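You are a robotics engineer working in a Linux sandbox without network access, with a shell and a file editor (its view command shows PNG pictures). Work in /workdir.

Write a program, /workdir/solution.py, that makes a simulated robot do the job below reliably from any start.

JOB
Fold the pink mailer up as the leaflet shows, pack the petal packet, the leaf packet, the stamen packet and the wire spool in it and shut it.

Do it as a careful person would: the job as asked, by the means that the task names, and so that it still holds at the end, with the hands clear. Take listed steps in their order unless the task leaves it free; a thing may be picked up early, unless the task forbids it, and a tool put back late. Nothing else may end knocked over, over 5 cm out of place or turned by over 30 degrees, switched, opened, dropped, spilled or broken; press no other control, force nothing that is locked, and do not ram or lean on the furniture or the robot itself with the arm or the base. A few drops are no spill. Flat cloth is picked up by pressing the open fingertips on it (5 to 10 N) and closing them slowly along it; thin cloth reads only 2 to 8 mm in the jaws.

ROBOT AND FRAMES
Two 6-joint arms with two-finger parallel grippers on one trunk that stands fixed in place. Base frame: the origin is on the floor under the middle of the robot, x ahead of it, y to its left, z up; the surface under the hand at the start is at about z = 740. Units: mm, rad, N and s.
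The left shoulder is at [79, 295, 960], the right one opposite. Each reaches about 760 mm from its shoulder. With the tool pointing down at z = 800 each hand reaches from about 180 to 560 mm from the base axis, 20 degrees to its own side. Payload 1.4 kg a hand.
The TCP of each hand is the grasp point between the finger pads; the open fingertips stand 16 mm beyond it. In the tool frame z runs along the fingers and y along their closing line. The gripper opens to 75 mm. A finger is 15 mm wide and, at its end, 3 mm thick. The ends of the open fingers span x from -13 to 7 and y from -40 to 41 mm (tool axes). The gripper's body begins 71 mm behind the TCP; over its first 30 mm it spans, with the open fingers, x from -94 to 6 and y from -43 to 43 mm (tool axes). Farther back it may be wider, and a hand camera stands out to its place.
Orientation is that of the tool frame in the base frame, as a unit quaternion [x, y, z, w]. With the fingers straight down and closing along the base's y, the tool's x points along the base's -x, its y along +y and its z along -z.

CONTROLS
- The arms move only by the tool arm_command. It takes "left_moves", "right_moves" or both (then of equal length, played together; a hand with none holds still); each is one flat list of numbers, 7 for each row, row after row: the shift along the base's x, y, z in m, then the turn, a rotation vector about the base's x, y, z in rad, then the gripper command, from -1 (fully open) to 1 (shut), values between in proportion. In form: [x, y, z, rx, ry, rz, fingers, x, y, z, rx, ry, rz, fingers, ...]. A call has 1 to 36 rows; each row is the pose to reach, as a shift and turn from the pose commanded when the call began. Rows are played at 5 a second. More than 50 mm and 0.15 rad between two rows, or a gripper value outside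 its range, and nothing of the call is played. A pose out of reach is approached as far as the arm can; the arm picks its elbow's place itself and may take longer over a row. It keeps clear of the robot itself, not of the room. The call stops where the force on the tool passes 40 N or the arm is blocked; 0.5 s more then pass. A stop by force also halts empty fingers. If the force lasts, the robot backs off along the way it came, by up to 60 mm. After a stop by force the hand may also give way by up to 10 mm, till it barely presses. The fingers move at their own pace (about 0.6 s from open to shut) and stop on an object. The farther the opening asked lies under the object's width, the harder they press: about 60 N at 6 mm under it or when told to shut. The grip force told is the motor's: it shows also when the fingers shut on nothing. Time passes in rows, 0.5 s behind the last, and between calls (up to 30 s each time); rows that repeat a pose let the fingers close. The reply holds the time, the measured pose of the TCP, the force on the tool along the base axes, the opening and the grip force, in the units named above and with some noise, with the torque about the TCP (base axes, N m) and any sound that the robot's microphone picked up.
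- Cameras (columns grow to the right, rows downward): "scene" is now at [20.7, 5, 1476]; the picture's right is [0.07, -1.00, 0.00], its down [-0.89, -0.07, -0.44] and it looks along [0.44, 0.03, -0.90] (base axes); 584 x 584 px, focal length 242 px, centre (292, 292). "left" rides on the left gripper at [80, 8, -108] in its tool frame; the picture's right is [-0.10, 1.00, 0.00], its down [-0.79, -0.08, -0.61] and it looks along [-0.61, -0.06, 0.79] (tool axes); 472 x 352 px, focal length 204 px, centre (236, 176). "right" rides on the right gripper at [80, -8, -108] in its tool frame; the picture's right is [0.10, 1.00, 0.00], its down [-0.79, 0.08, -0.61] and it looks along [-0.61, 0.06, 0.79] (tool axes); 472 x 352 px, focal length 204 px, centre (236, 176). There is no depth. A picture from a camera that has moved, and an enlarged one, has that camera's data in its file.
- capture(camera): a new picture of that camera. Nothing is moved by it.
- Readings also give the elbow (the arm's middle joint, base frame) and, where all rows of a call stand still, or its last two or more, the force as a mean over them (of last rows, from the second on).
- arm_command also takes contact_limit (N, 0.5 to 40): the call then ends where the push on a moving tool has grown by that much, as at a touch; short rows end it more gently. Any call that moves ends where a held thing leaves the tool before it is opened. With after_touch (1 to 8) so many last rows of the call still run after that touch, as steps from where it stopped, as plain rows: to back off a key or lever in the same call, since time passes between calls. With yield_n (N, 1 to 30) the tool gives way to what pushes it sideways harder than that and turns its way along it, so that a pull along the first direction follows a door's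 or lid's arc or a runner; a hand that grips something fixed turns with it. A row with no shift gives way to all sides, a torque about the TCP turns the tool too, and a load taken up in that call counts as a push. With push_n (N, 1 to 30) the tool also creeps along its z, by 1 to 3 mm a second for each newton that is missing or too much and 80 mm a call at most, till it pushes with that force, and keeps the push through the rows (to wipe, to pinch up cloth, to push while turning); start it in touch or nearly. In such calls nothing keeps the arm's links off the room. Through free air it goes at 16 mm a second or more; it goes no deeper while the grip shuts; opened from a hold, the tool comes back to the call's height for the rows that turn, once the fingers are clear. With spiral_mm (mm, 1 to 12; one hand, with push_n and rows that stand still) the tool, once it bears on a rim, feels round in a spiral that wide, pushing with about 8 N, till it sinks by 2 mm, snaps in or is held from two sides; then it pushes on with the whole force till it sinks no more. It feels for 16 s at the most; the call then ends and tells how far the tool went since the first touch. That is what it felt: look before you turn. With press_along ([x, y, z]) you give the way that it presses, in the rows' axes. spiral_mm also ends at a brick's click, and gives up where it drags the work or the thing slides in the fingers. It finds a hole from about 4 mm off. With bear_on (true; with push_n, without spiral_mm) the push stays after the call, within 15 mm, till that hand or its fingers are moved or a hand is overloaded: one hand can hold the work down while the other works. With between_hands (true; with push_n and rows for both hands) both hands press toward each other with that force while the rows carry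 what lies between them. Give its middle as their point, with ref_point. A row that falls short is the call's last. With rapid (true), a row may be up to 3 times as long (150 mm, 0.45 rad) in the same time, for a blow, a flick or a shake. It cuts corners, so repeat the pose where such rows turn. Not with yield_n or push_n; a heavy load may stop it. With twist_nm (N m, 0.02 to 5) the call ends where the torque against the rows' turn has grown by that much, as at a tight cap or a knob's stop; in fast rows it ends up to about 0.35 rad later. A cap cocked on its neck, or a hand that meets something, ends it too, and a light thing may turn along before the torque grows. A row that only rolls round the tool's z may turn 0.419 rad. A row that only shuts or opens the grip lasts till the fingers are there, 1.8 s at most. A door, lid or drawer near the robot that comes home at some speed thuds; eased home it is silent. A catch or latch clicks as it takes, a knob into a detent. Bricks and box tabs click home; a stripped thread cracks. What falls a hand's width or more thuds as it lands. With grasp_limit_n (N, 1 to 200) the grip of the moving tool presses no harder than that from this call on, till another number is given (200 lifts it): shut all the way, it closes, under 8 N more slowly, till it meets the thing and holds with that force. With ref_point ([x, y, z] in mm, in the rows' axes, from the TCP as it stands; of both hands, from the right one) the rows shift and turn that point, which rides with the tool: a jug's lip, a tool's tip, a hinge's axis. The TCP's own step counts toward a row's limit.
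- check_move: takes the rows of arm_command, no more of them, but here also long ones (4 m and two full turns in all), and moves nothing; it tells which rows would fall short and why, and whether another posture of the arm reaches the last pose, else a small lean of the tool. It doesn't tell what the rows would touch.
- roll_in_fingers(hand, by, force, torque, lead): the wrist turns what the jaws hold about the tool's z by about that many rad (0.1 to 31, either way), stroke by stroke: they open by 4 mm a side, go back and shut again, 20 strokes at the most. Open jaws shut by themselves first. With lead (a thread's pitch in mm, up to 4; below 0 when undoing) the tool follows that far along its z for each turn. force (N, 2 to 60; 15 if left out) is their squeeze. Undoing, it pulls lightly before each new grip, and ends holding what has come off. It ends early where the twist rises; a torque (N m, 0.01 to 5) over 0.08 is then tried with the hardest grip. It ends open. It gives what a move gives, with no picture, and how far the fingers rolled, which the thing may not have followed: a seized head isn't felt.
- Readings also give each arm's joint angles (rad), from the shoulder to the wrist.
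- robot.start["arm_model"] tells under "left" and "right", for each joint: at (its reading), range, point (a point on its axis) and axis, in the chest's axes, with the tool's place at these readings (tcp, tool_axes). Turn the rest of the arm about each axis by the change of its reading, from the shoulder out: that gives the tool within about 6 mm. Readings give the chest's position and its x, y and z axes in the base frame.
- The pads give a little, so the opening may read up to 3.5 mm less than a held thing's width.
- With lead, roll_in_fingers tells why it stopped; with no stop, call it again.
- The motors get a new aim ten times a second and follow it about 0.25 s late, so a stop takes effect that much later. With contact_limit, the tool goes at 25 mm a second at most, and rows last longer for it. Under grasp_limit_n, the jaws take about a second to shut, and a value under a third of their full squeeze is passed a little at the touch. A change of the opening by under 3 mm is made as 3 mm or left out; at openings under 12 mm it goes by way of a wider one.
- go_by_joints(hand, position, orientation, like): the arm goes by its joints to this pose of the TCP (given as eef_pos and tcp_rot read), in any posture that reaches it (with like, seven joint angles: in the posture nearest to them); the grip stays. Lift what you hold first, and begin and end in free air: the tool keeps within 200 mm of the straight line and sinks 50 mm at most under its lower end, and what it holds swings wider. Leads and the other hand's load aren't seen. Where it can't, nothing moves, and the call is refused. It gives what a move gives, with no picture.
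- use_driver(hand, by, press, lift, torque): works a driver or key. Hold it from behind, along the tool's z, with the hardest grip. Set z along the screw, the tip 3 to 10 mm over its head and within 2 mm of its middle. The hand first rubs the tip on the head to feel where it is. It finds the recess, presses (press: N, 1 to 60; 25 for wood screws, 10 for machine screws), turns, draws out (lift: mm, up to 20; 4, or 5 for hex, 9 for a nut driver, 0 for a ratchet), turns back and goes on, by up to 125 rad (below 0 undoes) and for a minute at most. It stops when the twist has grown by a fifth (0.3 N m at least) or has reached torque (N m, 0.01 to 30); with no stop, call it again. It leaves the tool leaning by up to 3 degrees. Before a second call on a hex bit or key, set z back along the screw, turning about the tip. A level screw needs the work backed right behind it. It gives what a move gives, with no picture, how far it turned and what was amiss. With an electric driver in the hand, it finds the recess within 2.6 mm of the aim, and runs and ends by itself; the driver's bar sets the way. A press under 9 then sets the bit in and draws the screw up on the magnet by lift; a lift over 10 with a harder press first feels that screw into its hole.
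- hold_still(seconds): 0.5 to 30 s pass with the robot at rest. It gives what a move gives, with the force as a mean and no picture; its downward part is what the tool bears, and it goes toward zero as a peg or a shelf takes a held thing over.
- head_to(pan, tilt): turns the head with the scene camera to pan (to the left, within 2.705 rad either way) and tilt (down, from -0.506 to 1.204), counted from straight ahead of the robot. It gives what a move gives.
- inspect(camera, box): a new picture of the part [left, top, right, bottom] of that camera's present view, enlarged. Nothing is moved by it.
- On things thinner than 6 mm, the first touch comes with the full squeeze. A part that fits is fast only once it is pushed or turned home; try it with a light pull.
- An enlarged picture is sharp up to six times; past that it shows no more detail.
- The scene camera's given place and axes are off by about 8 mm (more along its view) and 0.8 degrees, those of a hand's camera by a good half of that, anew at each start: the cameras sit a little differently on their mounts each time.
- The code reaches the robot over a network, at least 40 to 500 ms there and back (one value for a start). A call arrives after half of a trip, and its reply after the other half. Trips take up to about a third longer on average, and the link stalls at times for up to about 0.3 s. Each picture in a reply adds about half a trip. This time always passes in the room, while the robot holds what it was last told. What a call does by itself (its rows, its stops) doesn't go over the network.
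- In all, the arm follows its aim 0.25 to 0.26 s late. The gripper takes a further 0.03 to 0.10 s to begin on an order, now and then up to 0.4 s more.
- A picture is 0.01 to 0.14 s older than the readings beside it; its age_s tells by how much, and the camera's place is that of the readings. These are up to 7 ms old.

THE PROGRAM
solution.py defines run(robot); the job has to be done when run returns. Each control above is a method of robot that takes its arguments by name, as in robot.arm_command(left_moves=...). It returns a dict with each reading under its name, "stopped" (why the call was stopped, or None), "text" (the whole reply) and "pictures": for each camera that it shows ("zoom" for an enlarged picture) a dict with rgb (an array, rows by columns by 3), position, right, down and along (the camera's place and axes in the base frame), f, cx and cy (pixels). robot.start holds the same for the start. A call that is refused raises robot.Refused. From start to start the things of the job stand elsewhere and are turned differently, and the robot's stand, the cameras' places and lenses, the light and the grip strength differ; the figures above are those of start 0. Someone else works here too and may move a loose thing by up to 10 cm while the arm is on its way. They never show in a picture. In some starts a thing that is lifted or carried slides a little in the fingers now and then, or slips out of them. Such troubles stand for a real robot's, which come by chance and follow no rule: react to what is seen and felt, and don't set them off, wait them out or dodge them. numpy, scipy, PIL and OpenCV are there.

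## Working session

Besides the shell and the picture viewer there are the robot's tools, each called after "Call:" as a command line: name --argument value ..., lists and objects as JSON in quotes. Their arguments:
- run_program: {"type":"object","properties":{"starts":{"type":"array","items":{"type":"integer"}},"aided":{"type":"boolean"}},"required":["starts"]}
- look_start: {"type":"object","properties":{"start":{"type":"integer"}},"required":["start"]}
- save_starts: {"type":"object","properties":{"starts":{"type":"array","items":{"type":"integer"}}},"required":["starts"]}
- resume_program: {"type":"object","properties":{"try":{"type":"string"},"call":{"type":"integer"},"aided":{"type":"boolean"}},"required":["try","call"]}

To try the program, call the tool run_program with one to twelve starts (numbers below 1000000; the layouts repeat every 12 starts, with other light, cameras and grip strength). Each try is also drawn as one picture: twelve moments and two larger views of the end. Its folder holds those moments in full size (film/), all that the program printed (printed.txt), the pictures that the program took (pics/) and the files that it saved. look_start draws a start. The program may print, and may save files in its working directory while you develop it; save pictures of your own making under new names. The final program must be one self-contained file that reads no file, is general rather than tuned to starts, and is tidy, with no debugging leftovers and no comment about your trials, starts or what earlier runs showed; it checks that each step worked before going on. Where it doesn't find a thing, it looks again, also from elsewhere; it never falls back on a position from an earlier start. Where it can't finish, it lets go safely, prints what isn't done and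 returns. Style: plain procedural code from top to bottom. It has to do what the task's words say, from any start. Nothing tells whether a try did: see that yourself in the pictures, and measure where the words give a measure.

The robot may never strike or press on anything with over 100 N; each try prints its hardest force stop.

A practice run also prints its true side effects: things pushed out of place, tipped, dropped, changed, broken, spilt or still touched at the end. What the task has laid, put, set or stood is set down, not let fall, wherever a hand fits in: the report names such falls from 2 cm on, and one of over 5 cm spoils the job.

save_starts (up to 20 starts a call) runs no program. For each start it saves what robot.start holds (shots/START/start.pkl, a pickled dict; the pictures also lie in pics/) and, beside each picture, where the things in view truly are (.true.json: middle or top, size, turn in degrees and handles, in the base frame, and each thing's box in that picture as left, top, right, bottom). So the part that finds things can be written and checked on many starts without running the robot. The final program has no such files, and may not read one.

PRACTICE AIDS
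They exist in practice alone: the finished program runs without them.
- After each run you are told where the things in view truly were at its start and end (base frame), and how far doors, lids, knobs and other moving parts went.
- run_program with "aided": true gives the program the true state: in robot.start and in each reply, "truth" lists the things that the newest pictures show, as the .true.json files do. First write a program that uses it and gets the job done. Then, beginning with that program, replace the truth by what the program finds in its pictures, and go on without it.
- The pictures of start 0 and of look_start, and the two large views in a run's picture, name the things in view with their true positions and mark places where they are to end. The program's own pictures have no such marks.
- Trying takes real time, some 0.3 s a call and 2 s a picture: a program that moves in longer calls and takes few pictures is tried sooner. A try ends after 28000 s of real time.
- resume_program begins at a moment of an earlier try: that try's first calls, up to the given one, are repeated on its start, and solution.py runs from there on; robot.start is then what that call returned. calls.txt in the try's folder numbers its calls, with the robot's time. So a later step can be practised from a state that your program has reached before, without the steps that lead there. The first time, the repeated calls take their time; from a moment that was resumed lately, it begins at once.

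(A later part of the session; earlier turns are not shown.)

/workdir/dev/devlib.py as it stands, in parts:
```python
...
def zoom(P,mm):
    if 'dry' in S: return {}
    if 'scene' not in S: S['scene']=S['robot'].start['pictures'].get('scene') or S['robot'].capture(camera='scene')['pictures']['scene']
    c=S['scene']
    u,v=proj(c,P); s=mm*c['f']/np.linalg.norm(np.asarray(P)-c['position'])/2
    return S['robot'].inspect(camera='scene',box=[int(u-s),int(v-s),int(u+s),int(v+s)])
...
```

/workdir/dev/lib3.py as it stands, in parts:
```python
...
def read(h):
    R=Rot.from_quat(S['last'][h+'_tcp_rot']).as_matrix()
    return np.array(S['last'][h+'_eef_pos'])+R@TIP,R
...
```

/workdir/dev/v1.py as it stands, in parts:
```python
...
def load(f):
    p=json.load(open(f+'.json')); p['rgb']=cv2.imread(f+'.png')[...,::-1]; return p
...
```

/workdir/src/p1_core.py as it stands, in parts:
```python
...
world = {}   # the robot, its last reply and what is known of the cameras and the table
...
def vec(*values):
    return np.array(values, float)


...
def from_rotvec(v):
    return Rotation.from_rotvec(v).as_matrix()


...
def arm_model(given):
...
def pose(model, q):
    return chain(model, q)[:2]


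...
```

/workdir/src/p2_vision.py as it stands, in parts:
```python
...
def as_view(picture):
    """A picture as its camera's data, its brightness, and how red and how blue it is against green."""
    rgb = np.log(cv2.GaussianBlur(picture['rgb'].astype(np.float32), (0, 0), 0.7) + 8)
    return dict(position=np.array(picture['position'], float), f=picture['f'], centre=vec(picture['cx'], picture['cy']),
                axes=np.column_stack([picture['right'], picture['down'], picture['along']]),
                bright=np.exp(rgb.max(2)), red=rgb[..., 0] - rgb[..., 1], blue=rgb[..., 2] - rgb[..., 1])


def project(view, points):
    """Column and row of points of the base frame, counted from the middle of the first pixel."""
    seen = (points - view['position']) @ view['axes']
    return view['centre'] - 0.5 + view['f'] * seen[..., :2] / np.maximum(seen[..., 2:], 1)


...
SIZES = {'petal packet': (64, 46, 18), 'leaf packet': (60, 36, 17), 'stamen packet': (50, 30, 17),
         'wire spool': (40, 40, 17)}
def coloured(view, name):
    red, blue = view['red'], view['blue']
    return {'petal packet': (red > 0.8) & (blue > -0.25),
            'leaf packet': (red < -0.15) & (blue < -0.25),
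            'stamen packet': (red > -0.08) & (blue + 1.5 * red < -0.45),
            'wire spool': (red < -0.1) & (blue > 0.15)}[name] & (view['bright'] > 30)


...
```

```bash
cd /workdir; cat dev/lib3.py | sed -n 95,170p; cat dev/card.py; cat dev/dry.py; cat dev/geo.py; cat dev/mont.py; cat dev/lg.sh; cat dev/v1.py
```

```text
            q,e,er=ik(a['t'],pk,Rk,q)
            if e>2 or er>4 and (t==1 or not w.get('swing')): log('UNREACHABLE',h,pk,round(e),round(er),q*10); assert e<25
            out.append(dict(qd=q,p=pk,R=Rk,g=g,at=at,F=F0+(F-F0)*k/n))
        p0,R0,g0,F0=p,R,g,F
    return out
def compensate(h,rows):
    a=S[h]; q=a['qd']; s=a['s'].copy(); m=a['m']
    for r in rows:
        s=np.clip(s+(r['qd']-q)/0.0015,-1,1); q=r['qd']
        J=fk(m,q,True)[2]
        r['s']=s; r['qc']=np.clip(q+a['off']-FLEX*grav(m,q)+s*(BAND-BACK)+BIAS+J.T@np.r_[r['F'],np.cross(r['R']@r['at'],r['F'])]/1000*(1/KP+FLEX),m['rng'][:,0]-0.05,m['rng'][:,1]+0.05)
def tcp(c): return c[0]-c[1]@TIP
def play(rows,**kw):
    n=max(len(v) for v in rows.values())
    for h in rows: rows[h]+=[dict(rows[h][-1]) for _ in range(n-len(rows[h]))]; compensate(h,rows[h])
    fine={h:[] for h in rows}
    for i in range(n):
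        prev={h:(fine[h][-1] if fine[h] else S[h]) for h in rows}; k=1
        for h in rows:
            c=rows[h][i]['cmd']=fk(S[h]['m'],rows[h][i]['qc'])
            k=max(k,np.linalg.norm(tcp(c)-tcp(prev[h]['cmd']))/46,np.linalg.norm(rvec(c[1]@prev[h]['cmd'][1].T))/0.14)
        k=int(np.ceil(k))
        for h in rows:
            for j in range(1,k):
                qc=prev[h]['qc']+(rows[h][i]['qc']-prev[h]['qc'])*j/k
                fine[h].append(dict(rows[h][i],qc=qc,cmd=fk(S[h]['m'],qc)))
            fine[h].append(rows[h][i])
    for i in range(0,len(fine[h]),36):
        args={}
        for h in rows:
            c0=S[h]['cmd']
            args[h+'_moves']=[float(x) for r in fine[h][i:i+36] for x in [*(tcp(r['cmd'])-tcp(c0))/1000,*rvec(r['cmd'][1]@c0[1].T),np.clip(1-2*r['g']/75,-1,1)]]
        if 'dry' in S: S['dry']({h:fine[h][i:i+36] for h in rows})
        r=S['last']=S['robot'].arm_command(**args,**kw); S['calls']=S.get('calls',0)+1
        for h in rows: S[h].update(fine[h][i:i+36][-1])
        extra=[l for l in r['text'].splitlines() if not l.startswith(('time_s','left_','right_','chest','head pan','left joints','right joints','stops so far'))]
        if extra: log('NOTE',r['time_s'],extra)
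        if r.get('stopped') or any('short' in l or 'reach' in l for l in extra):
            for h in HANDS: sync(h)
            raise Stop(r.get('stopped'))
    return r
def move(ways,speed=30,**kw):
    return play({h:expand(h,w if isinstance(w,list) else [w],speed) for h,w in ways.items()},**kw)
def settle(*hands,tol=1.0):
    for _ in range(3):
        todo=[h for h in hands if np.linalg.norm(where(h)[0]-fk(S[h]['t'],S[h]['qd'])[0])>tol]
        if 'dbg' in S: log('   settle',[where(h)[0]-S[h]['p'] for h in hands])
        if not todo: return
        for h in todo:
            a=S[h]; e=a['qd']-link_angles(h); big=np.abs(e)>0.0012
            a['off']=a['off']+np.clip(e,-.015,.015)*(big&(e*a['s']>0)); a['s']=np.where(big,np.sign(e),a['s'])
        move({h:W(n=1) for h in todo})
def force(h):
    a=S[h]; q=joints(h); J=fk(a['m'],q,True)[2][:3]/1000
    w=1/(KP*BAND)
    return np.linalg.lstsq(J.T*w[:,None],(a['qc']-a['off']-BIAS-a['s']*BAND-q)*KP*w,rcond=None)[0]
def proj(c,P):
    d=np.asarray(P,float)-c['position']; z=d@c['along']
    return np.stack([c['cx']+c['f']*(d@c['right'])/z,c['cy']+c['f']*(d@c['down'])/z],-1)
def B(X,Y,Z=0.):
    x,y,a=S['box']; return V(x+X*np.cos(a)-Y*np.sin(a),y+X*np.sin(a)+Y*np.cos(a),TABLE+Z)
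def D(X,Y,Z=0.): return B(X,Y,Z)-B(0,0,0)
def unB(p): return V(*[(p-B(0,0))@D(*e) for e in np.eye(3)])
def psi(): return wrap(np.degrees(S['box'][2])+90)
def H(h,az=0,lean_to=0,lean=0):
    """hand() in the mailer's frame, written for the left hand and mirrored for the right."""
    return hand(psi()+SIDE[h]*az,psi()+SIDE[h]*lean_to,lean)
def P(h,out,Y,Z=0.):
    """A point of the mailer's frame, `out` mm toward this hand's own side."""
    return B(-SIDE[h]*out,Y,Z)
def sync(h):
    a=S[h]; p,R=read(h)
    r=S['last']=S['robot'].go_by_joints(hand=h,position=[float(v) for v in p-R@TIP],orientation=Rot.from_matrix(R).as_quat().tolist(),like=S['last'][h+'_joint angles'])
    a['cmd']=(p,R); a['qc']=ik(a['m'],p,R,joints(h))[0]; a['s']=np.zeros(6); a['off']=np.zeros(6); a['F']=V(0,0,0); set_cal(h,a['x'])
def mirrored(pts): return [(-x,y) for x,y in pts[::-1]]
def both(pts): return pts+mirrored(pts)
PANELS={'base':(None,None,None,both([(98.3,-56.5),(98.3,56.5)])),
 'front':('base',(0,-56.5),(0,-1),both([(0.1,-107.5),(7.4,-110.6),(10.5,-118),(94.8,-118),(94.8,-56.5)])),
 'back':('base',(0,56.5),(0,1),both([(94.8,56.5),(94.8,117.5),(86.8,119.5)])),
 'lid':('back',(0,119.5),(0,1),both([(86.8,119.5),(86.8,229.6)])),
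 'tuck':('lid',(0,229.6),(0,1),both([(81.8,229.6),(81.8,266.5),(79.2,276),(72.2,283.6),(62,286.6)]))}
for s,k in((1,'R'),(-1,'L')):
    for name,parent,x,pts in(('outer','base',98.3,[(98.3,-57.8),(161.2,-57.8),(161.2,57.8),(98.3,57.8)]),('top','outer'+k,161.2,[(161.2,-53.8),(168,-53.8),(168,53.8),(161.2,53.8)]),
        ('inner','top'+k,168,[(168,-53.8),(227.6,-50.4),(227.6,50.4),(168,53.8)]),('frontear','front',94.8,[(94.8,-116.5),(122,-114.6),(146,-100.8),(146,-63),(142.5,-59.5),(94.8,-59.5)]),
        ('backear','back',94.8,[(94.8,59.5),(142.5,59.5),(146,63),(146,101.3),(122,115.6),(94.8,117.5)]),('wing','lid',86.8,[(86.8,122),(99,124.6),(114.2,134.7),(126.8,149),(140.2,168.5),(140.2,203.7),(86.8,222.6)])):
        PANELS[name+k]=(parent,(s*x,0),(s,0),pts if s>0 else mirrored(pts))
def panel_frame(name,ang,box):
    parent,hinge,out,_=PANELS[name]
    if parent is None: return rodr([0,0,1],box[2]),V(box[0],box[1],TABLE+1.5)
    R,t=panel_frame(parent,ang,box); Rh=rodr([out[1],-out[0],0],np.radians(ang.get(name,0))); o=V(*hinge,0)
    return R@Rh,t+R@(o-Rh@o)
def on(name,X,Y,Z=0.,**ang):
    R,t=panel_frame(name,{**S.get('ang',{}),**ang},S['box']); return t+R@V(X,Y,Z)
# dry run of ../solution.py: python3 dry.py [tags to render...]
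import sys,pickle
from scipy.spatial import cKDTree
src=open('/workdir/solution.py').read(); exec(src)
g=open('/workdir/dev/geo.py').read().split('\n',1)[1]; exec(g)
class Fake:
    def __init__(s):
        s.start=pickle.load(open('/workdir/shots/0/start.pkl','rb')); s.r={k:v for k,v in s.start.items() if k!='pictures'}; s.r['text']=''; s.t=0; s.n=0
    def arm_command(s,**kw): s.n+=1; return s.r
    def hold_still(s,seconds): s.t+=seconds; return s.r
rb=Fake(); worst={}; ims=[]
def dry(rows):
    for h,rs in rows.items():
        r=rs[-1]; a=S[h]; q=r['qd']-FLEX*grav(a['m'],r['qd'])-BACK*r['s']; p,R=fk(a['m'],q)
        rb.r[h+'_joint angles']=list(np.insert(q,2,0)); rb.r[h+'_eef_pos']=p-R@TIP; rb.r[h+'_tcp_rot']=Rot.from_matrix(R).as_quat(); rb.r[h+'_opening']=r['g']
    rb.t+=len(rs)*.2+.8
    for i in range(len(rs)):
        cur={h:(rows[h][i] if h in rows else S[h]) for h in HANDS}; cl={}; S.pop('rowang',0)
        for h in rows:
            if 'ang' in rows[h][i]: S['rowang']=rows[h][i]['ang']
        for h in HANDS:
            r=cur[h]; p,R=fk(S[h]['t'],r['qd']); N,Pp=hand_cloud(h,p,R,r['g']); pt=fk(S[h]['t'],r['qd'],True)[3]; cl[h]=(np.vstack([hand_cloud(h,*r['cmd'],r['g'])[1][::3],arm_cloud(S[h]['m'],r['qc'],14)]),np.vstack([Pp[::3],arm_cloud(S[h]['t'],r['qd'],14)]))
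            if h not in rows and 'rowang' not in S: continue
            d=plate(h,*r['cmd'],r['g'],pt)
            if d<25: worst[h[0]+' plate']=min(worst.get(h[0]+' plate',99),round(d))
            for k,v in clear(h,p,R,r['g'],S.get('rowang'),lim=2,q=r['qd']).items():
                if 'tip' not in k and not(k=='front/fing' and r['g']<1 and r['F'][2]<-7): worst[h[0]+' '+k]=min(worst.get(h[0]+' '+k,99),v)
        d=min(cKDTree(cl['left'][k]).query(cl['right'][k],distance_upper_bound=60)[0].min() for k in(0,1))
        if d<40: worst['hands']=min(worst.get('hands',99),round(d))
def mark(tag):
    print(tag,'t=%.0f n=%d'%(rb.t,rb.n),dict(worst)); worst.clear()
    if str(tag) in sys.argv[1:]:
        hs=[(h,*fk(S[h]['t'],S[h]['qd']),S[h]['g']) for h in HANDS]
        a=S.get('rowang') or S['ang']; ims.append(np.vstack([render(hs,a,180,55,size=380,scale=.65),render(hs,a,psi()+270,8,size=380,scale=.65)]))
S['dry']=dry; S['mark']=mark
_e=expand
def expand(h,way,speed):
    out=[]; a=S[h]; keep={k:a[k] for k in('p','R','g','F','qd','at')}
    for w in way:
        rs=_e(h,[w],speed)
        for r in rs:
            if 'ang' in w and r is rs[-1]: last=r['ang']={**S['ang'],**w['ang']}
            elif 'ang' in w: r['ang']={'skip':1}
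        a.update({k:rs[-1][k] for k in keep}); out+=rs
    a.update(keep); return out
_c=clear
def clear(h,p,R,g,ang=None,lim=8,q=None): return {} if ang and 'skip' in ang else _c(h,p,R,g,ang,lim,q)
run(rb); mark('end')
if ims: cv2.imwrite('/workdir/v.png',np.hstack(ims))
exec(open('/workdir/dev/lib3.py').read().replace("LOG=open('log.txt','w') if __name__!='__main__' else None","LOG=None")); exec(open('/workdir/dev/cal_const.py').read()); exec(open('/workdir/dev/card.py').read())
M={h:arm_model(AM[0],h) for h in HANDS}
def hand_parts(g,h='left'):
    U=[0,20,28,40,60,75]; XL=[-5,-22,-29,-40,-65,-94]; T=np.interp(U,[0,28,75],[3,7,22]); parts=[]; w=56-g/6
    for s in(1,-1):
        for i in range(5):
            parts.append(('fing' if i else 'tip',[(x,s*(g/2+t),-U[j]) for j in(i,i+1) for x,t in((6,0),(6,T[j]),(XL[j],T[j]*.8),(XL[j],0))]))
    parts.append(('body',[(x,y,-u) for u in(78,105) for x,y in((10,-w),(10,w),(-94,w),(-94,-w))]))
    parts.append(('wrist',[(x,y,-u) for u in(105,250) for x,y in((-14,-28),(-14,28),(-85,28),(-85,-28))]))
    c=8 if h=='left' else -8
    parts.append(('cam',[(x,c+y,-u) for u in(108,142) for x,y in((98,-13),(98,13),(64,13),(64,-13))]))
    parts.append(('rod',[(x,c*.5+y,-u) for u in(119,129) for x,y in((64,-5),(64,5),(-14,5),(-14,-5))]))
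    return [(n,np.array(p,float)) for n,p in parts]
def cloud(c,step=5):
    n=[max(2,int(np.linalg.norm(c[i]-c[0])/step)+2) for i in(1,3,4)]
    a,b,d=np.meshgrid(*[np.linspace(0,1,k) for k in n],indexing='ij'); m=(a%1==0)|(b%1==0)|(d%1==0); a,b,d=a[m,None],b[m,None],d[m,None]
    q=lambda k:(c[k]*(1-a)+c[k+1]*a)*(1-b)+(c[k+3]*(1-a)+c[k+2]*a)*b
    return q(0)*(1-d)+q(4)*d
_C={}
def hand_cloud(h,p,R,g):
    k=(h,round(g))
    if k not in _C:
        ps=[(n,cloud(c)) for n,c in hand_parts(g,h)]; _C[k]=np.array([n for n,c in ps for _ in c]),np.vstack([c for n,c in ps])
    return _C[k][0],p+_C[k][1]@R.T
def tube(a,b,r,step=9):
    d=unit(b-a); u=unit(np.cross(d,V(.3,.5,.81))); v=np.cross(d,u); th=np.linspace(0,6.283,int(6.283*r/step),endpoint=False); ring=np.outer(np.cos(th),u)+np.outer(np.sin(th),v)
    return np.vstack([a+(b-a)*t+ring*r for t in np.linspace(0,1,int(np.linalg.norm(b-a)/step)+2)]+[e+ring*r*k for e in(a,b) for k in(.35,.7)])
def arm_cloud(m,q,step=9):
    p,R,J,pt=fk(m,q,True); ax=J[3:].T; d=ax[4]*np.sign(ax[4]@(pt[4]-pt[5]))
    return np.vstack([tube(pt[4]-d*5,pt[4]+d*58,32,step),tube(pt[3]-ax[3]*45,pt[3]+ax[3]*45,34,step),tube(pt[3],pt[2],36,step*2),tube(pt[3],pt[4]+d*20,25,step)])
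def poly_dist(P,poly):
    poly=np.array(poly,float); d=np.full(len(P),1e9); ins=np.zeros(len(P),bool)
    for a,b in zip(poly,np.roll(poly,-1,0)):
        t=np.clip((P-a)@(b-a)/((b-a)@(b-a)+1e-9),0,1); d=np.minimum(d,np.linalg.norm(P-a-t[:,None]*(b-a),axis=1))
        ins^=((a[1]>P[:,1])!=(b[1]>P[:,1]))&(P[:,0]<(b[0]-a[0])*(P[:,1]-a[1])/(b[1]-a[1]+1e-12)+a[0])
    return np.where(ins,-d,d)
def clear(h,p,R,g,ang=None,lim=8,q=None):
    N,P=hand_cloud(h,p,R,g); out={}
    if q is not None: A=arm_cloud(S[h]['t'],q,6); N=np.r_[N,['arm']*len(A)]; P=np.vstack([P,A])
    for n in PANELS:
        Rp,t=panel_frame(n,S.get('ang',{}) if ang is None else ang,S['box']); Q=(P-t)@Rp; m=abs(Q[:,2])<lim+2
        if not m.any(): continue
        e=poly_dist(Q[m,:2],PANELS[n][3]); z=abs(Q[m,2])-1.5
        d=np.where(z<1.2,np.where(e<0,e,e),np.hypot(np.maximum(e,0),z)); d=np.where((z<1.2)&(e<0)&(N[m]=='tip'),z,d)
        for part in set(N[m][d<lim]): out[n+'/'+part]=round(d[N[m]==part].min())
    for part in set(N[P[:,2]<TABLE+lim]): out['table/'+part]=round(P[N==part,2].min()-TABLE)
    return out
def reach(h,p,R,q=None):
    m=M[h]; best=None
    for q0 in([q] if q is not None else [])+[m['at']]:
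        qq,e,er=ik(m,p,R,q0); e+=er
        if best is None or e<best[1]-.1: best=qq,e
        if e<.5: break
    q,e=best; pt=fk(m,q,True)[3]; mg=np.minimum(q-m['rng'][:,0],m['rng'][:,1]-q)
    return q,e,mg,pt
def plate(h,p,R,g,pt):
    P=hand_cloud(h,p,R,g)[1][::3]; d=lambda P:np.hypot(np.maximum(P[:,0]-160,0),np.maximum(P[:,2]-850,0))
    return d(P).min()
def report(tag,h,p,R,g=0,ang=None,lim=6):
    q,e,mg,pt=reach(h,p,R); j=mg.argmin()
    print(tag,h[0],'OK' if e<1 else 'ERR%.0f'%e,'j%d m%.2f'%(j,mg[j]),'plate%.0f'%plate(h,p,R,g,pt),clear(h,p,R,g,ang,lim))
def render(hands,ang,az=200,el=35,size=480,scale=.8,ctr=None):
    a,e=np.radians(az),np.radians(el); v=V(np.cos(a)*np.cos(e),np.sin(a)*np.cos(e),np.sin(e)); r=unit(np.cross(UP,v)); u=np.cross(v,r); ctr=B(0,0,60) if ctr is None else ctr
    pts=[];col=[]
    for n in PANELS:
        Rp,t=panel_frame(n,ang,S['box']); poly=np.array(PANELS[n][3]); lo,hi=poly.min(0),poly.max(0); G=np.stack(np.meshgrid(np.arange(lo[0],hi[0],1.),np.arange(lo[1],hi[1],1.)),-1).reshape(-1,2)
        d=poly_dist(G,poly); G=G[d<0]; pts.append(t+np.c_[G,0*G[:,0]]@Rp.T); col.append(np.where(d[d<0,None]>-1.5,V(90,60,130),V(200,170,245)*(.65+.35*abs(Rp[:,2]@unit(V(.3,.5,1))))))
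    for h,p,R,g in hands:
        for n,c in hand_parts(g,h):
            P=cloud(c,1.2); pts.append(p+P@R.T); k=V(110,110,110)+(V(60,0,0) if h=='left' else V(0,50,0)); col.append(k*(.55+.6*((P-P.mean(0))@R.T@unit(V(.3,.2,1))/60+.5).clip(0,1))[:,None])
        q,_,_,pt=reach(h,p,R); P=arm_cloud(M[h],q,3); pts.append(P); col.append(P*0+(V(150,110,110) if h=='left' else V(110,150,110))*(.8+.4*np.sin(P[:,2:]/25)))
        for i in range(1,4):
            P=pt[i]+np.linspace(0,1,300)[:,None]*(pt[i+1]-pt[i]); pts.append(P); col.append(np.zeros_like(P))
    P=np.vstack(pts)-ctr; C=np.vstack(col); o=np.argsort(P@v); x=(size/2+scale*P[o]@r).astype(int); y=(size/2-scale*P[o]@u).astype(int); m=(x>=0)&(x<size-1)&(y>=0)&(y<size-1)
    im=np.full((size,size,3),235,np.uint8)
    for dx,dy in((1,0),(0,1),(0,0)): im[y[m]+dy,x[m]+dx]=C[o][m].clip(0,255)
    return im
import sys,glob,os
from PIL import Image,ImageDraw
# mont.py RUN cols size [ids or pattern...]
run=sys.argv[1]
d=sorted(glob.glob('/workdir/runs/*'))[-1] if run=='last' else glob.glob(f'/workdir/runs/{run}*')[0]
cols=int(sys.argv[2]); sz=int(sys.argv[3])
fs=[f for f in sorted(glob.glob(d+'/pics/*.png')) if not os.path.basename(f).startswith('000')]
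a=sys.argv[4:]
if a:
    if ':' in a[0]:
        i,j=a[0].split(':'); fs=fs[int(i) if i else None:int(j) if j else None]
    else: fs=[f for f in fs if any((x.isdigit() and int(os.path.basename(f).split('_')[0])==int(x)) or (not x.isdigit() and x in f) for x in a)]
rows=(len(fs)+cols-1)//cols
W=Image.new('RGB',(cols*sz,rows*sz))
for i,f in enumerate(fs):
    m=Image.open(f).convert('RGB'); k=sz/max(m.size); m=m.resize((int(m.size[0]*k),int(m.size[1]*k)),Image.LANCZOS)
    ImageDraw.Draw(m).text((3,3),os.path.basename(f)[:-4],fill=(255,255,0))
    W.paste(m,((i%cols)*sz,(i//cols)*sz))
W.save('/workdir/v.png'); print(d,len(fs))
#!/bin/bash
d=$(ls -d /workdir/runs/*${1}* | tail -1); cat $d/log.txt $d/printed.txt 2>/dev/null | grep -v '^ *$' | tr -s ' ' | sed 's/\[ /[/g; s/\.0,/,/g; s/\.0\]/]/g' | awk '/^ /{printf "%s",$0;next}{printf "\n%s",$0}'; echo; date
import json,time,sys
exec(open('/workdir/src/p1_core.py').read()); exec(open('/workdir/src/p2_vision.py').read())
np.set_printoptions(precision=2,suppress=True,linewidth=200)
def load(f):
    p=json.load(open(f+'.json')); p['rgb']=cv2.imread(f+'.png')[...,::-1]; return p
def overlay(rgb,view,shape,size=600):
    k=2; im=cv2.resize(rgb[...,::-1],None,fx=k,fy=k,interpolation=cv2.INTER_CUBIC)
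    for (R,t),o in zip(panel_poses(shape).values(),OUTLINES):
        cv2.polylines(im,[np.int32(8*(k*project(view,o@R.T+t)+.5))],True,(0,255,0),1,cv2.LINE_AA,3)
    return cv2.resize(im,(size,size*im.shape[0]//im.shape[1]),interpolation=cv2.INTER_AREA)
FLAT={k:0 for k in PANELS if k!='floor'}
def both(**k): return {h+' '+n.replace('_',' '):v for h in HANDS for n,v in k.items()}
LOCK=dict(front=90,back=90,**both(front_ear=90,back_ear=90,outer=90,top=81,inner=99))
if __name__=='__main__':
  E=vec(-12.3842, 7.0498, -4.6258, -0.0102, -0.0153, -0.011)
  world['colours']=learn_colours([as_view(load('/workdir/runs/020_start0/pics/024_zoom'))]); print(world['colours'],len(EDGE_POINTS))
  f0=as_view(load('/workdir/shots/0/pics/000_scene')); c=card_and_wood(f0,world['colours'])[0]; c[222:]=0; f0['other pink']=cv2.dilate(np.uint8(c),square(3)); world['first view']=f0
  cases=[('025_start0/pics/133',dict(x=388,y=48,bearing=-42,front=85,back=88),'390,55,-41 F77 K85 lid7'),
   ('027_start0/pics/192',dict(x=400,y=0,bearing=0,front=88,back=85,**both(front_ear=90,back_ear=90)),'402,3,2 front=80,back=68,lid=6,wingR=10,wingL=16,backearL=77,backearR=81,frontearL=75,frontearR=92'),
   ('034_start0/pics/293',dict(x=400,y=0,bearing=0,**LOCK),'402,-2,-1 lid-1 wingR5 wingL-4'),
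   ('038_start0/pics/315',dict(x=420,y=0,bearing=0,tuck=60,**LOCK),'419,-2,0 tuck67 lid-8'),
   ('038_start0/pics/335',dict(x=535,y=0,bearing=0,tuck=60,lid=50,**both(wing=90),**LOCK),'531,-2,0 tuck67 lid43'),
   ('040_start0/pics/360',dict(x=531,y=0,bearing=0,tuck=90,lid=90,**both(wing=90),**LOCK),'shut')]
  ims=[]
  for f,guess,truth in cases:
    p=load('/workdir/runs/'+f+'_zoom'); mailer.update({**FLAT,**guess}); v=mark_card(shifted(as_view(p),E))
    free=[k for k in FLAT if ('left top' not in guess or k not in LOCK) and k.split()[-1] not in('outer','top','inner')]
    t=time.time(); s=fit_shape(v,dict(mailer),free); b=likeness(v,s); free+=['x','y','bearing']
    print(f,'%.1fs'%(time.time()-t),round(b),round((v['faces']>0).sum()/v['mm']**2),{k.replace('left ','L').replace('right ','R'):round(s[k],1) for k in free if abs(s[k])>1},'\n    ',truth)
    ims.append(overlay(p['rgb'],v,s,450)); ims.append(cv2.resize(np.uint8(np.dstack([v['contours']*255,v['lines']*255,(v['faces']+1)*70]).clip(0,255)),(450,450)))
  cv2.imwrite('/workdir/v.png',np.vstack([np.hstack(ims[i:i+4]) for i in(0,4,8)]))
```

View /workdir/v.png

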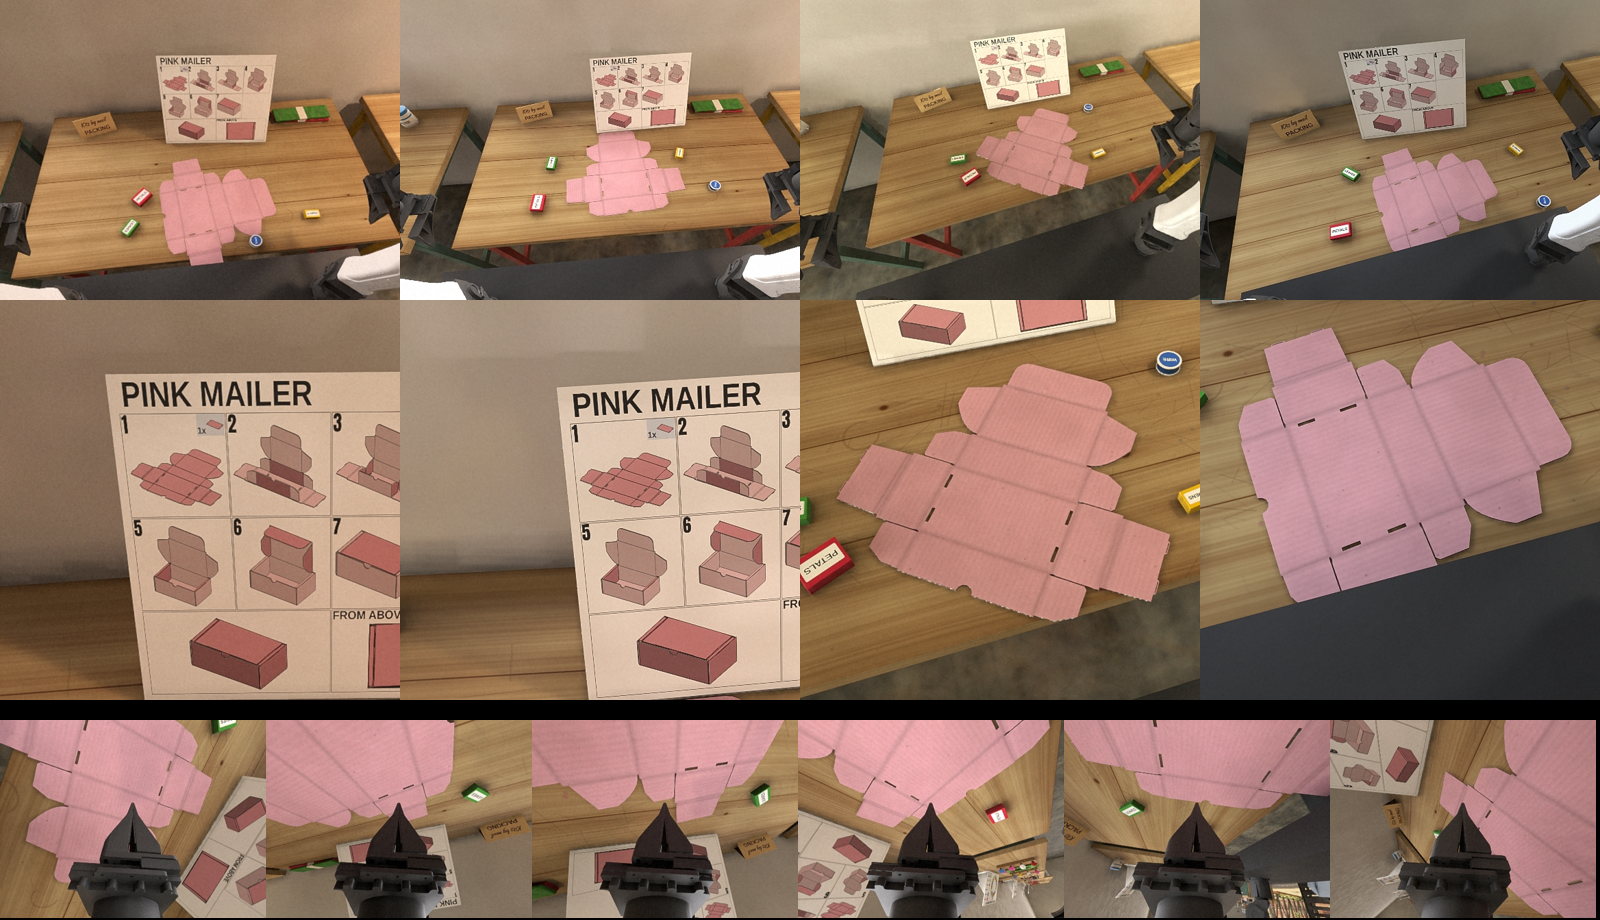

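```bash
cd /workdir; cat > dev/off.py <<'E'
import pickle,sys,time,glob,json
for f in ('p1_core','p2_vision'): exec(open('/workdir/src/%s.py'%f).read())
np.set_printoptions(precision=1,suppress=True,linewidth=220)
def rec(run):
    d=pickle.load(open(glob.glob('/workdir/runs/%s/rec.pkl'%run)[0],'rb'))
    for r in d['rec']: r['pic']['rgb']=cv2.imdecode(r['pic']['rgb'],1)
    return d
E
cat > dev/v3.py <<'E'
exec(open('/workdir/dev/off.py').read())
world['edge']=150
ims=[]
for s in range(12):
    d=rec('041_start%d'%s); r=d['rec'][0]; v=as_view(r['pic']); out=[]; row=[]
    for n in SIZES:
        t=r['truth'].get(n)
        if not t: out.append('none'); row.append(np.zeros((60,120,3),np.uint8)); continue
        px=project(v,np.array(t['centre'])); x,y=np.int32(px); m=coloured(v,n)
        sl=np.s_[max(y-30,0):y+30,max(x-30,0):x+30]
        row.append(cv2.resize(np.hstack([r['pic']['rgb'][sl][...,::-1],np.dstack([np.uint8(m[sl])*255]*3)]),(120,60)))
    ims.append(np.hstack(row))
cv2.imwrite('/workdir/v.png',cv2.resize(np.hstack([np.vstack(ims[:6]),np.vstack(ims[6:])]),None,fx=1.6,fy=1.6))
print(d['rec'][0]['truth']['petal packet'], d['rec'][0]['pic']['f'])
E
python3 dev/v3.py
```

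```text
Traceback (most recent call last):
  File "/workdir/dev/v3.py", line 5, in <module>
    d=rec('041_start%d'%s); r=d['rec'][0]; v=as_view(r['pic']); out=[]; row=[]
  File "<string>", line 5, in rec
IndexError: list index out of range
```

```bash
cd /workdir; ls runs | tail -15; ls runs/041_start0; ls runs/041_start1 runs/041_start4; cat runs/041_start1/printed.txt | tail
```

```text
038_start0
039_start0
040_start0
041_start0
041_start1
041_start10
041_start11
041_start2
041_start3
041_start4
041_start5
041_start6
041_start7
041_start8
041_start9
calls.txt
film
film.png
log.txt
pics
printed.txt
rec.pkl
solution.py
runs/041_start1:
calls.txt
film
film.png
log.txt
pics
printed.txt
solution.py

runs/041_start4:
calls.txt
film
film.png
log.txt
pics
printed.txt
solution.py
  File "solution.py", line 750, in run
    def run(robot): _run(Spy(robot))
                    ~~~~^^^^^^^^^^^^
  File "solution.py", line 711, in run
    calibrate_scene_camera(); log(world['scene errors']*[1,1,1,57,57,57],short(mailer))
    ~~~~~~~~~~~~~~~~~~~~~~^^
  File "solution.py", line 667, in calibrate_scene_camera
    raise Setback('the flat mailer was not found')
<run_path>.Setback: the flat mailer was not found
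```

```bash
cd /workdir; ls shots; ls runs/041_start1/pics; cat >> dev/off.py <<'E'
def load(f):
    p=json.load(open(f+'.json')); p['rgb']=cv2.imread(f+'.png')[...,::-1].copy(); return p
def true0(s): 
    t=json.load(open('/workdir/shots/%d/pics/000_scene.true.json'%s)); return {x['name']:x for x in (t if isinstance(t,list) else t.get('things',t))}
E
cat > dev/v3.py <<'E'
exec(open('/workdir/dev/off.py').read())
world['edge']=150
ims=[]
for s in range(12):
    pic=load(sorted(glob.glob('/workdir/runs/041_start%d/pics/*zoom.png'%s))[0][:-4]); v=as_view(pic); row=[]; T=true0(s)
    for n in SIZES:
        t=T.get(n)
        if not t: row.append(np.zeros((60,120,3),np.uint8)); continue
        px=project(v,np.array(t['centre'])); x,y=np.int32(px); m=coloured(v,n)
        sl=np.s_[max(y-24,0):y+24,max(x-24,0):x+24]
        row.append(cv2.resize(np.hstack([pic['rgb'][sl][...,::-1],np.dstack([np.uint8(m[sl])*255]*3)]),(120,60)))
    ims.append(np.hstack(row))
cv2.imwrite('/workdir/v.png',cv2.resize(np.hstack([np.vstack(ims[:6]),np.vstack(ims[6:])]),None,fx=1.6,fy=1.6))
print(T['petal packet'], pic['f'])
E
python3 dev/v3.py
```

```text
0
1
10
11
2
3
4
5
6
7
8
9
000_left.json
000_left.png
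000_right.json
000_right.png
000_scene.json
000_scene.png
002_zoom.json
002_zoom.png
003_zoom.json
003_zoom.png
{'name': 'petal packet', 'centre': [261.0, 221.0, 749.0], 'size': [64.0, 46.0, 18.0], 'yaw': -69.0, 'tilt': 0, 'foot_top_z': [740.0, 758.0], 'box': [197, 363, 224, 389]} 308.0
```

View /workdir/v.png

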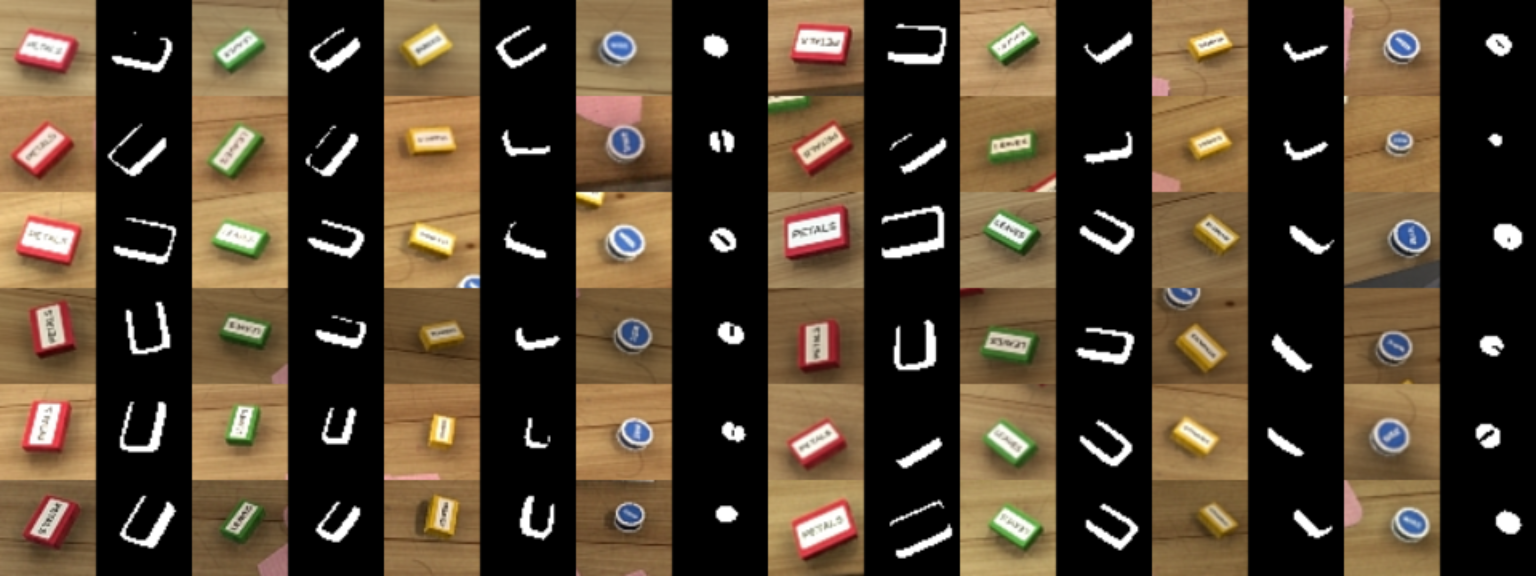

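```bash
cd /workdir; cat > dev/v4.py <<'E'
exec(open('/workdir/dev/off.py').read())
ims=[]
for s in (0,2,3,5,6,7,8,9,10,11):
    d=rec('041_start%d'%s); row=[]
    for h in HANDS:
        m=arm_model(d['start']['arm_model'][h]); rs=[r for r in d['rec'] if r['kind']==h]; r=rs[0]
        v=as_view(r['pic']); p,R=pose(m,r['motors'][h]); e=d['errors'][h]
        v0=dict(v,position=(v['position']-p)@R,axes=R.T@v['axes']); v1=dict(v0,position=v0['position']+e[6:9],axes=from_rotvec(e[9:12])@v0['axes'])
        mx=np.max([r['pic']['rgb'] for r in rs],0); k=6
        a,b=project(v0,vec(6,0,0)),project(v1,vec(6,0,0)); x,y=np.int32(a)-(25,20)
        im=cv2.resize(mx[y:y+45,x:x+50,::-1],None,fx=k/2,fy=k/2,interpolation=cv2.INTER_CUBIC)
        for q,c in((a,(255,0,0)),(b,(0,255,0))): cv2.circle(im,tuple(np.int32((q-(x,y)+.5)*k/2)),2,c,-1)
        row.append(im); print(s,h[0],e[6:9],np.degrees(e[9:12]),v0['position'],a,b)
    ims.append(np.vstack(row))
cv2.imwrite('/workdir/v.png',np.hstack(ims))
E
python3 dev/v4.py
```

```text
0 l [-4.   0.6 -0.4] [ 0.1  0.2 -0. ] [  79.7    7.8 -124.1] [234.4 151. ] [233.3 146.6]
0 r [-2.8 -0.8  1. ] [0.4 0.  0. ] [  79.2   -7.6 -122.9] [236.8 151. ] [239.9 148.6]
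2 l [-1.6 -1.   8.6] [-0.2  0.   0. ] [  79.4    7.7 -124.4] [234.3 150.4] [234.9 155.2]
2 r [-4.3 -1.9  3.7] [0.7 0.1 0.1] [  79.6   -8.4 -123.2] [237.  151.3] [242.7 149.4]
3 l [-4.7 -1.2  7.9] [ 0.4 -0.2  0. ] [  79.2    7.8 -124.6] [234.6 149.6] [236.8 148.5]
3 r [-2.5 -5.   1. ] [ 0.  -0.1  0.1] [  79.4   -7.9 -123.8] [236.5 150.5] [244.3 148.5]
5 l [0.9 0.9 0.6] [ 0.1 -0.1 -0. ] [  79.9    8.  -124.1] [234.5 151. ] [233.5 152.3]
5 r [-0.5 -0.4  4.4] [ 0.1 -0.2 -0. ] [  79.5   -8.  -123.5] [236.7 151. ] [237.6 153. ]
6 l [-11.9  -6.7   9.7] [0.3 0.4 0.1] [  79.7    8.2 -124.3] [234.5 150.6] [244.4 142.6]
6 r [ 2.5 -3.1  3.7] [0.2 0.2 0.1] [  79.4   -7.5 -123.5] [236.4 151. ] [241.1 157.8]
7 l [ 4.3 -3.9 -1.6] [ 0.  -0.1  0.1] [  79.6    8.2 -124.2] [234.  150.6] [240.3 153.8]
7 r [-5.  -0.6  3.1] [-0.1  0.  -0. ] [  79.6   -7.4 -123.2] [235.8 151.5] [237.2 147.7]
8 l [ 2.1  1.9 -3. ] [-0.   0.2 -0. ] [  79.8    8.2 -124.5] [234.1 150.6] [231.7 151.9]
8 r [ 1.1  2.3 -9.7] [0.6 0.1 0. ] [  80.3   -8.1 -123. ] [236.5 152.2] [235.2 146.9]
9 l [ 3.4 -1.7 -0.5] [-0.2  0.1  0. ] [  79.8    8.3 -123.8] [233.5 151.3] [236.  155.3]
9 r [ 1.5 -0.8  1.5] [0.2 0.1 0. ] [  79.6   -7.6 -123.2] [235.9 151. ] [237.5 154.3]
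10 l [ 2.4 -2.9 -4. ] [ 0.   0.2 -0.1] [  79.9    8.2 -124.6] [234.2 150.6] [238.3 151. ]
10 r [-0.9  1.2 10.2] [-0.2  0.2 -0. ] [  80.    -7.8 -123.6] [236.4 152.1] [234.  159.3]
11 l [-4.6  1.3  2.9] [-0.1 -0.5 -0.1] [  79.6    8.3 -123.9] [234.  151.4] [230.9 146.2]
11 r [-3.4  1.5  3.7] [ 0.8  0.  -0. ] [  79.7   -7.7 -123.4] [235.3 151.4] [236.  150.2]
```

View /workdir/v.png

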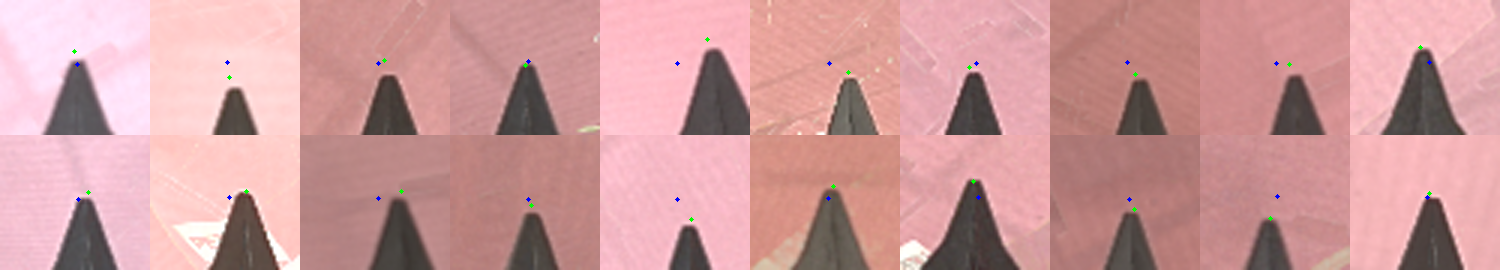

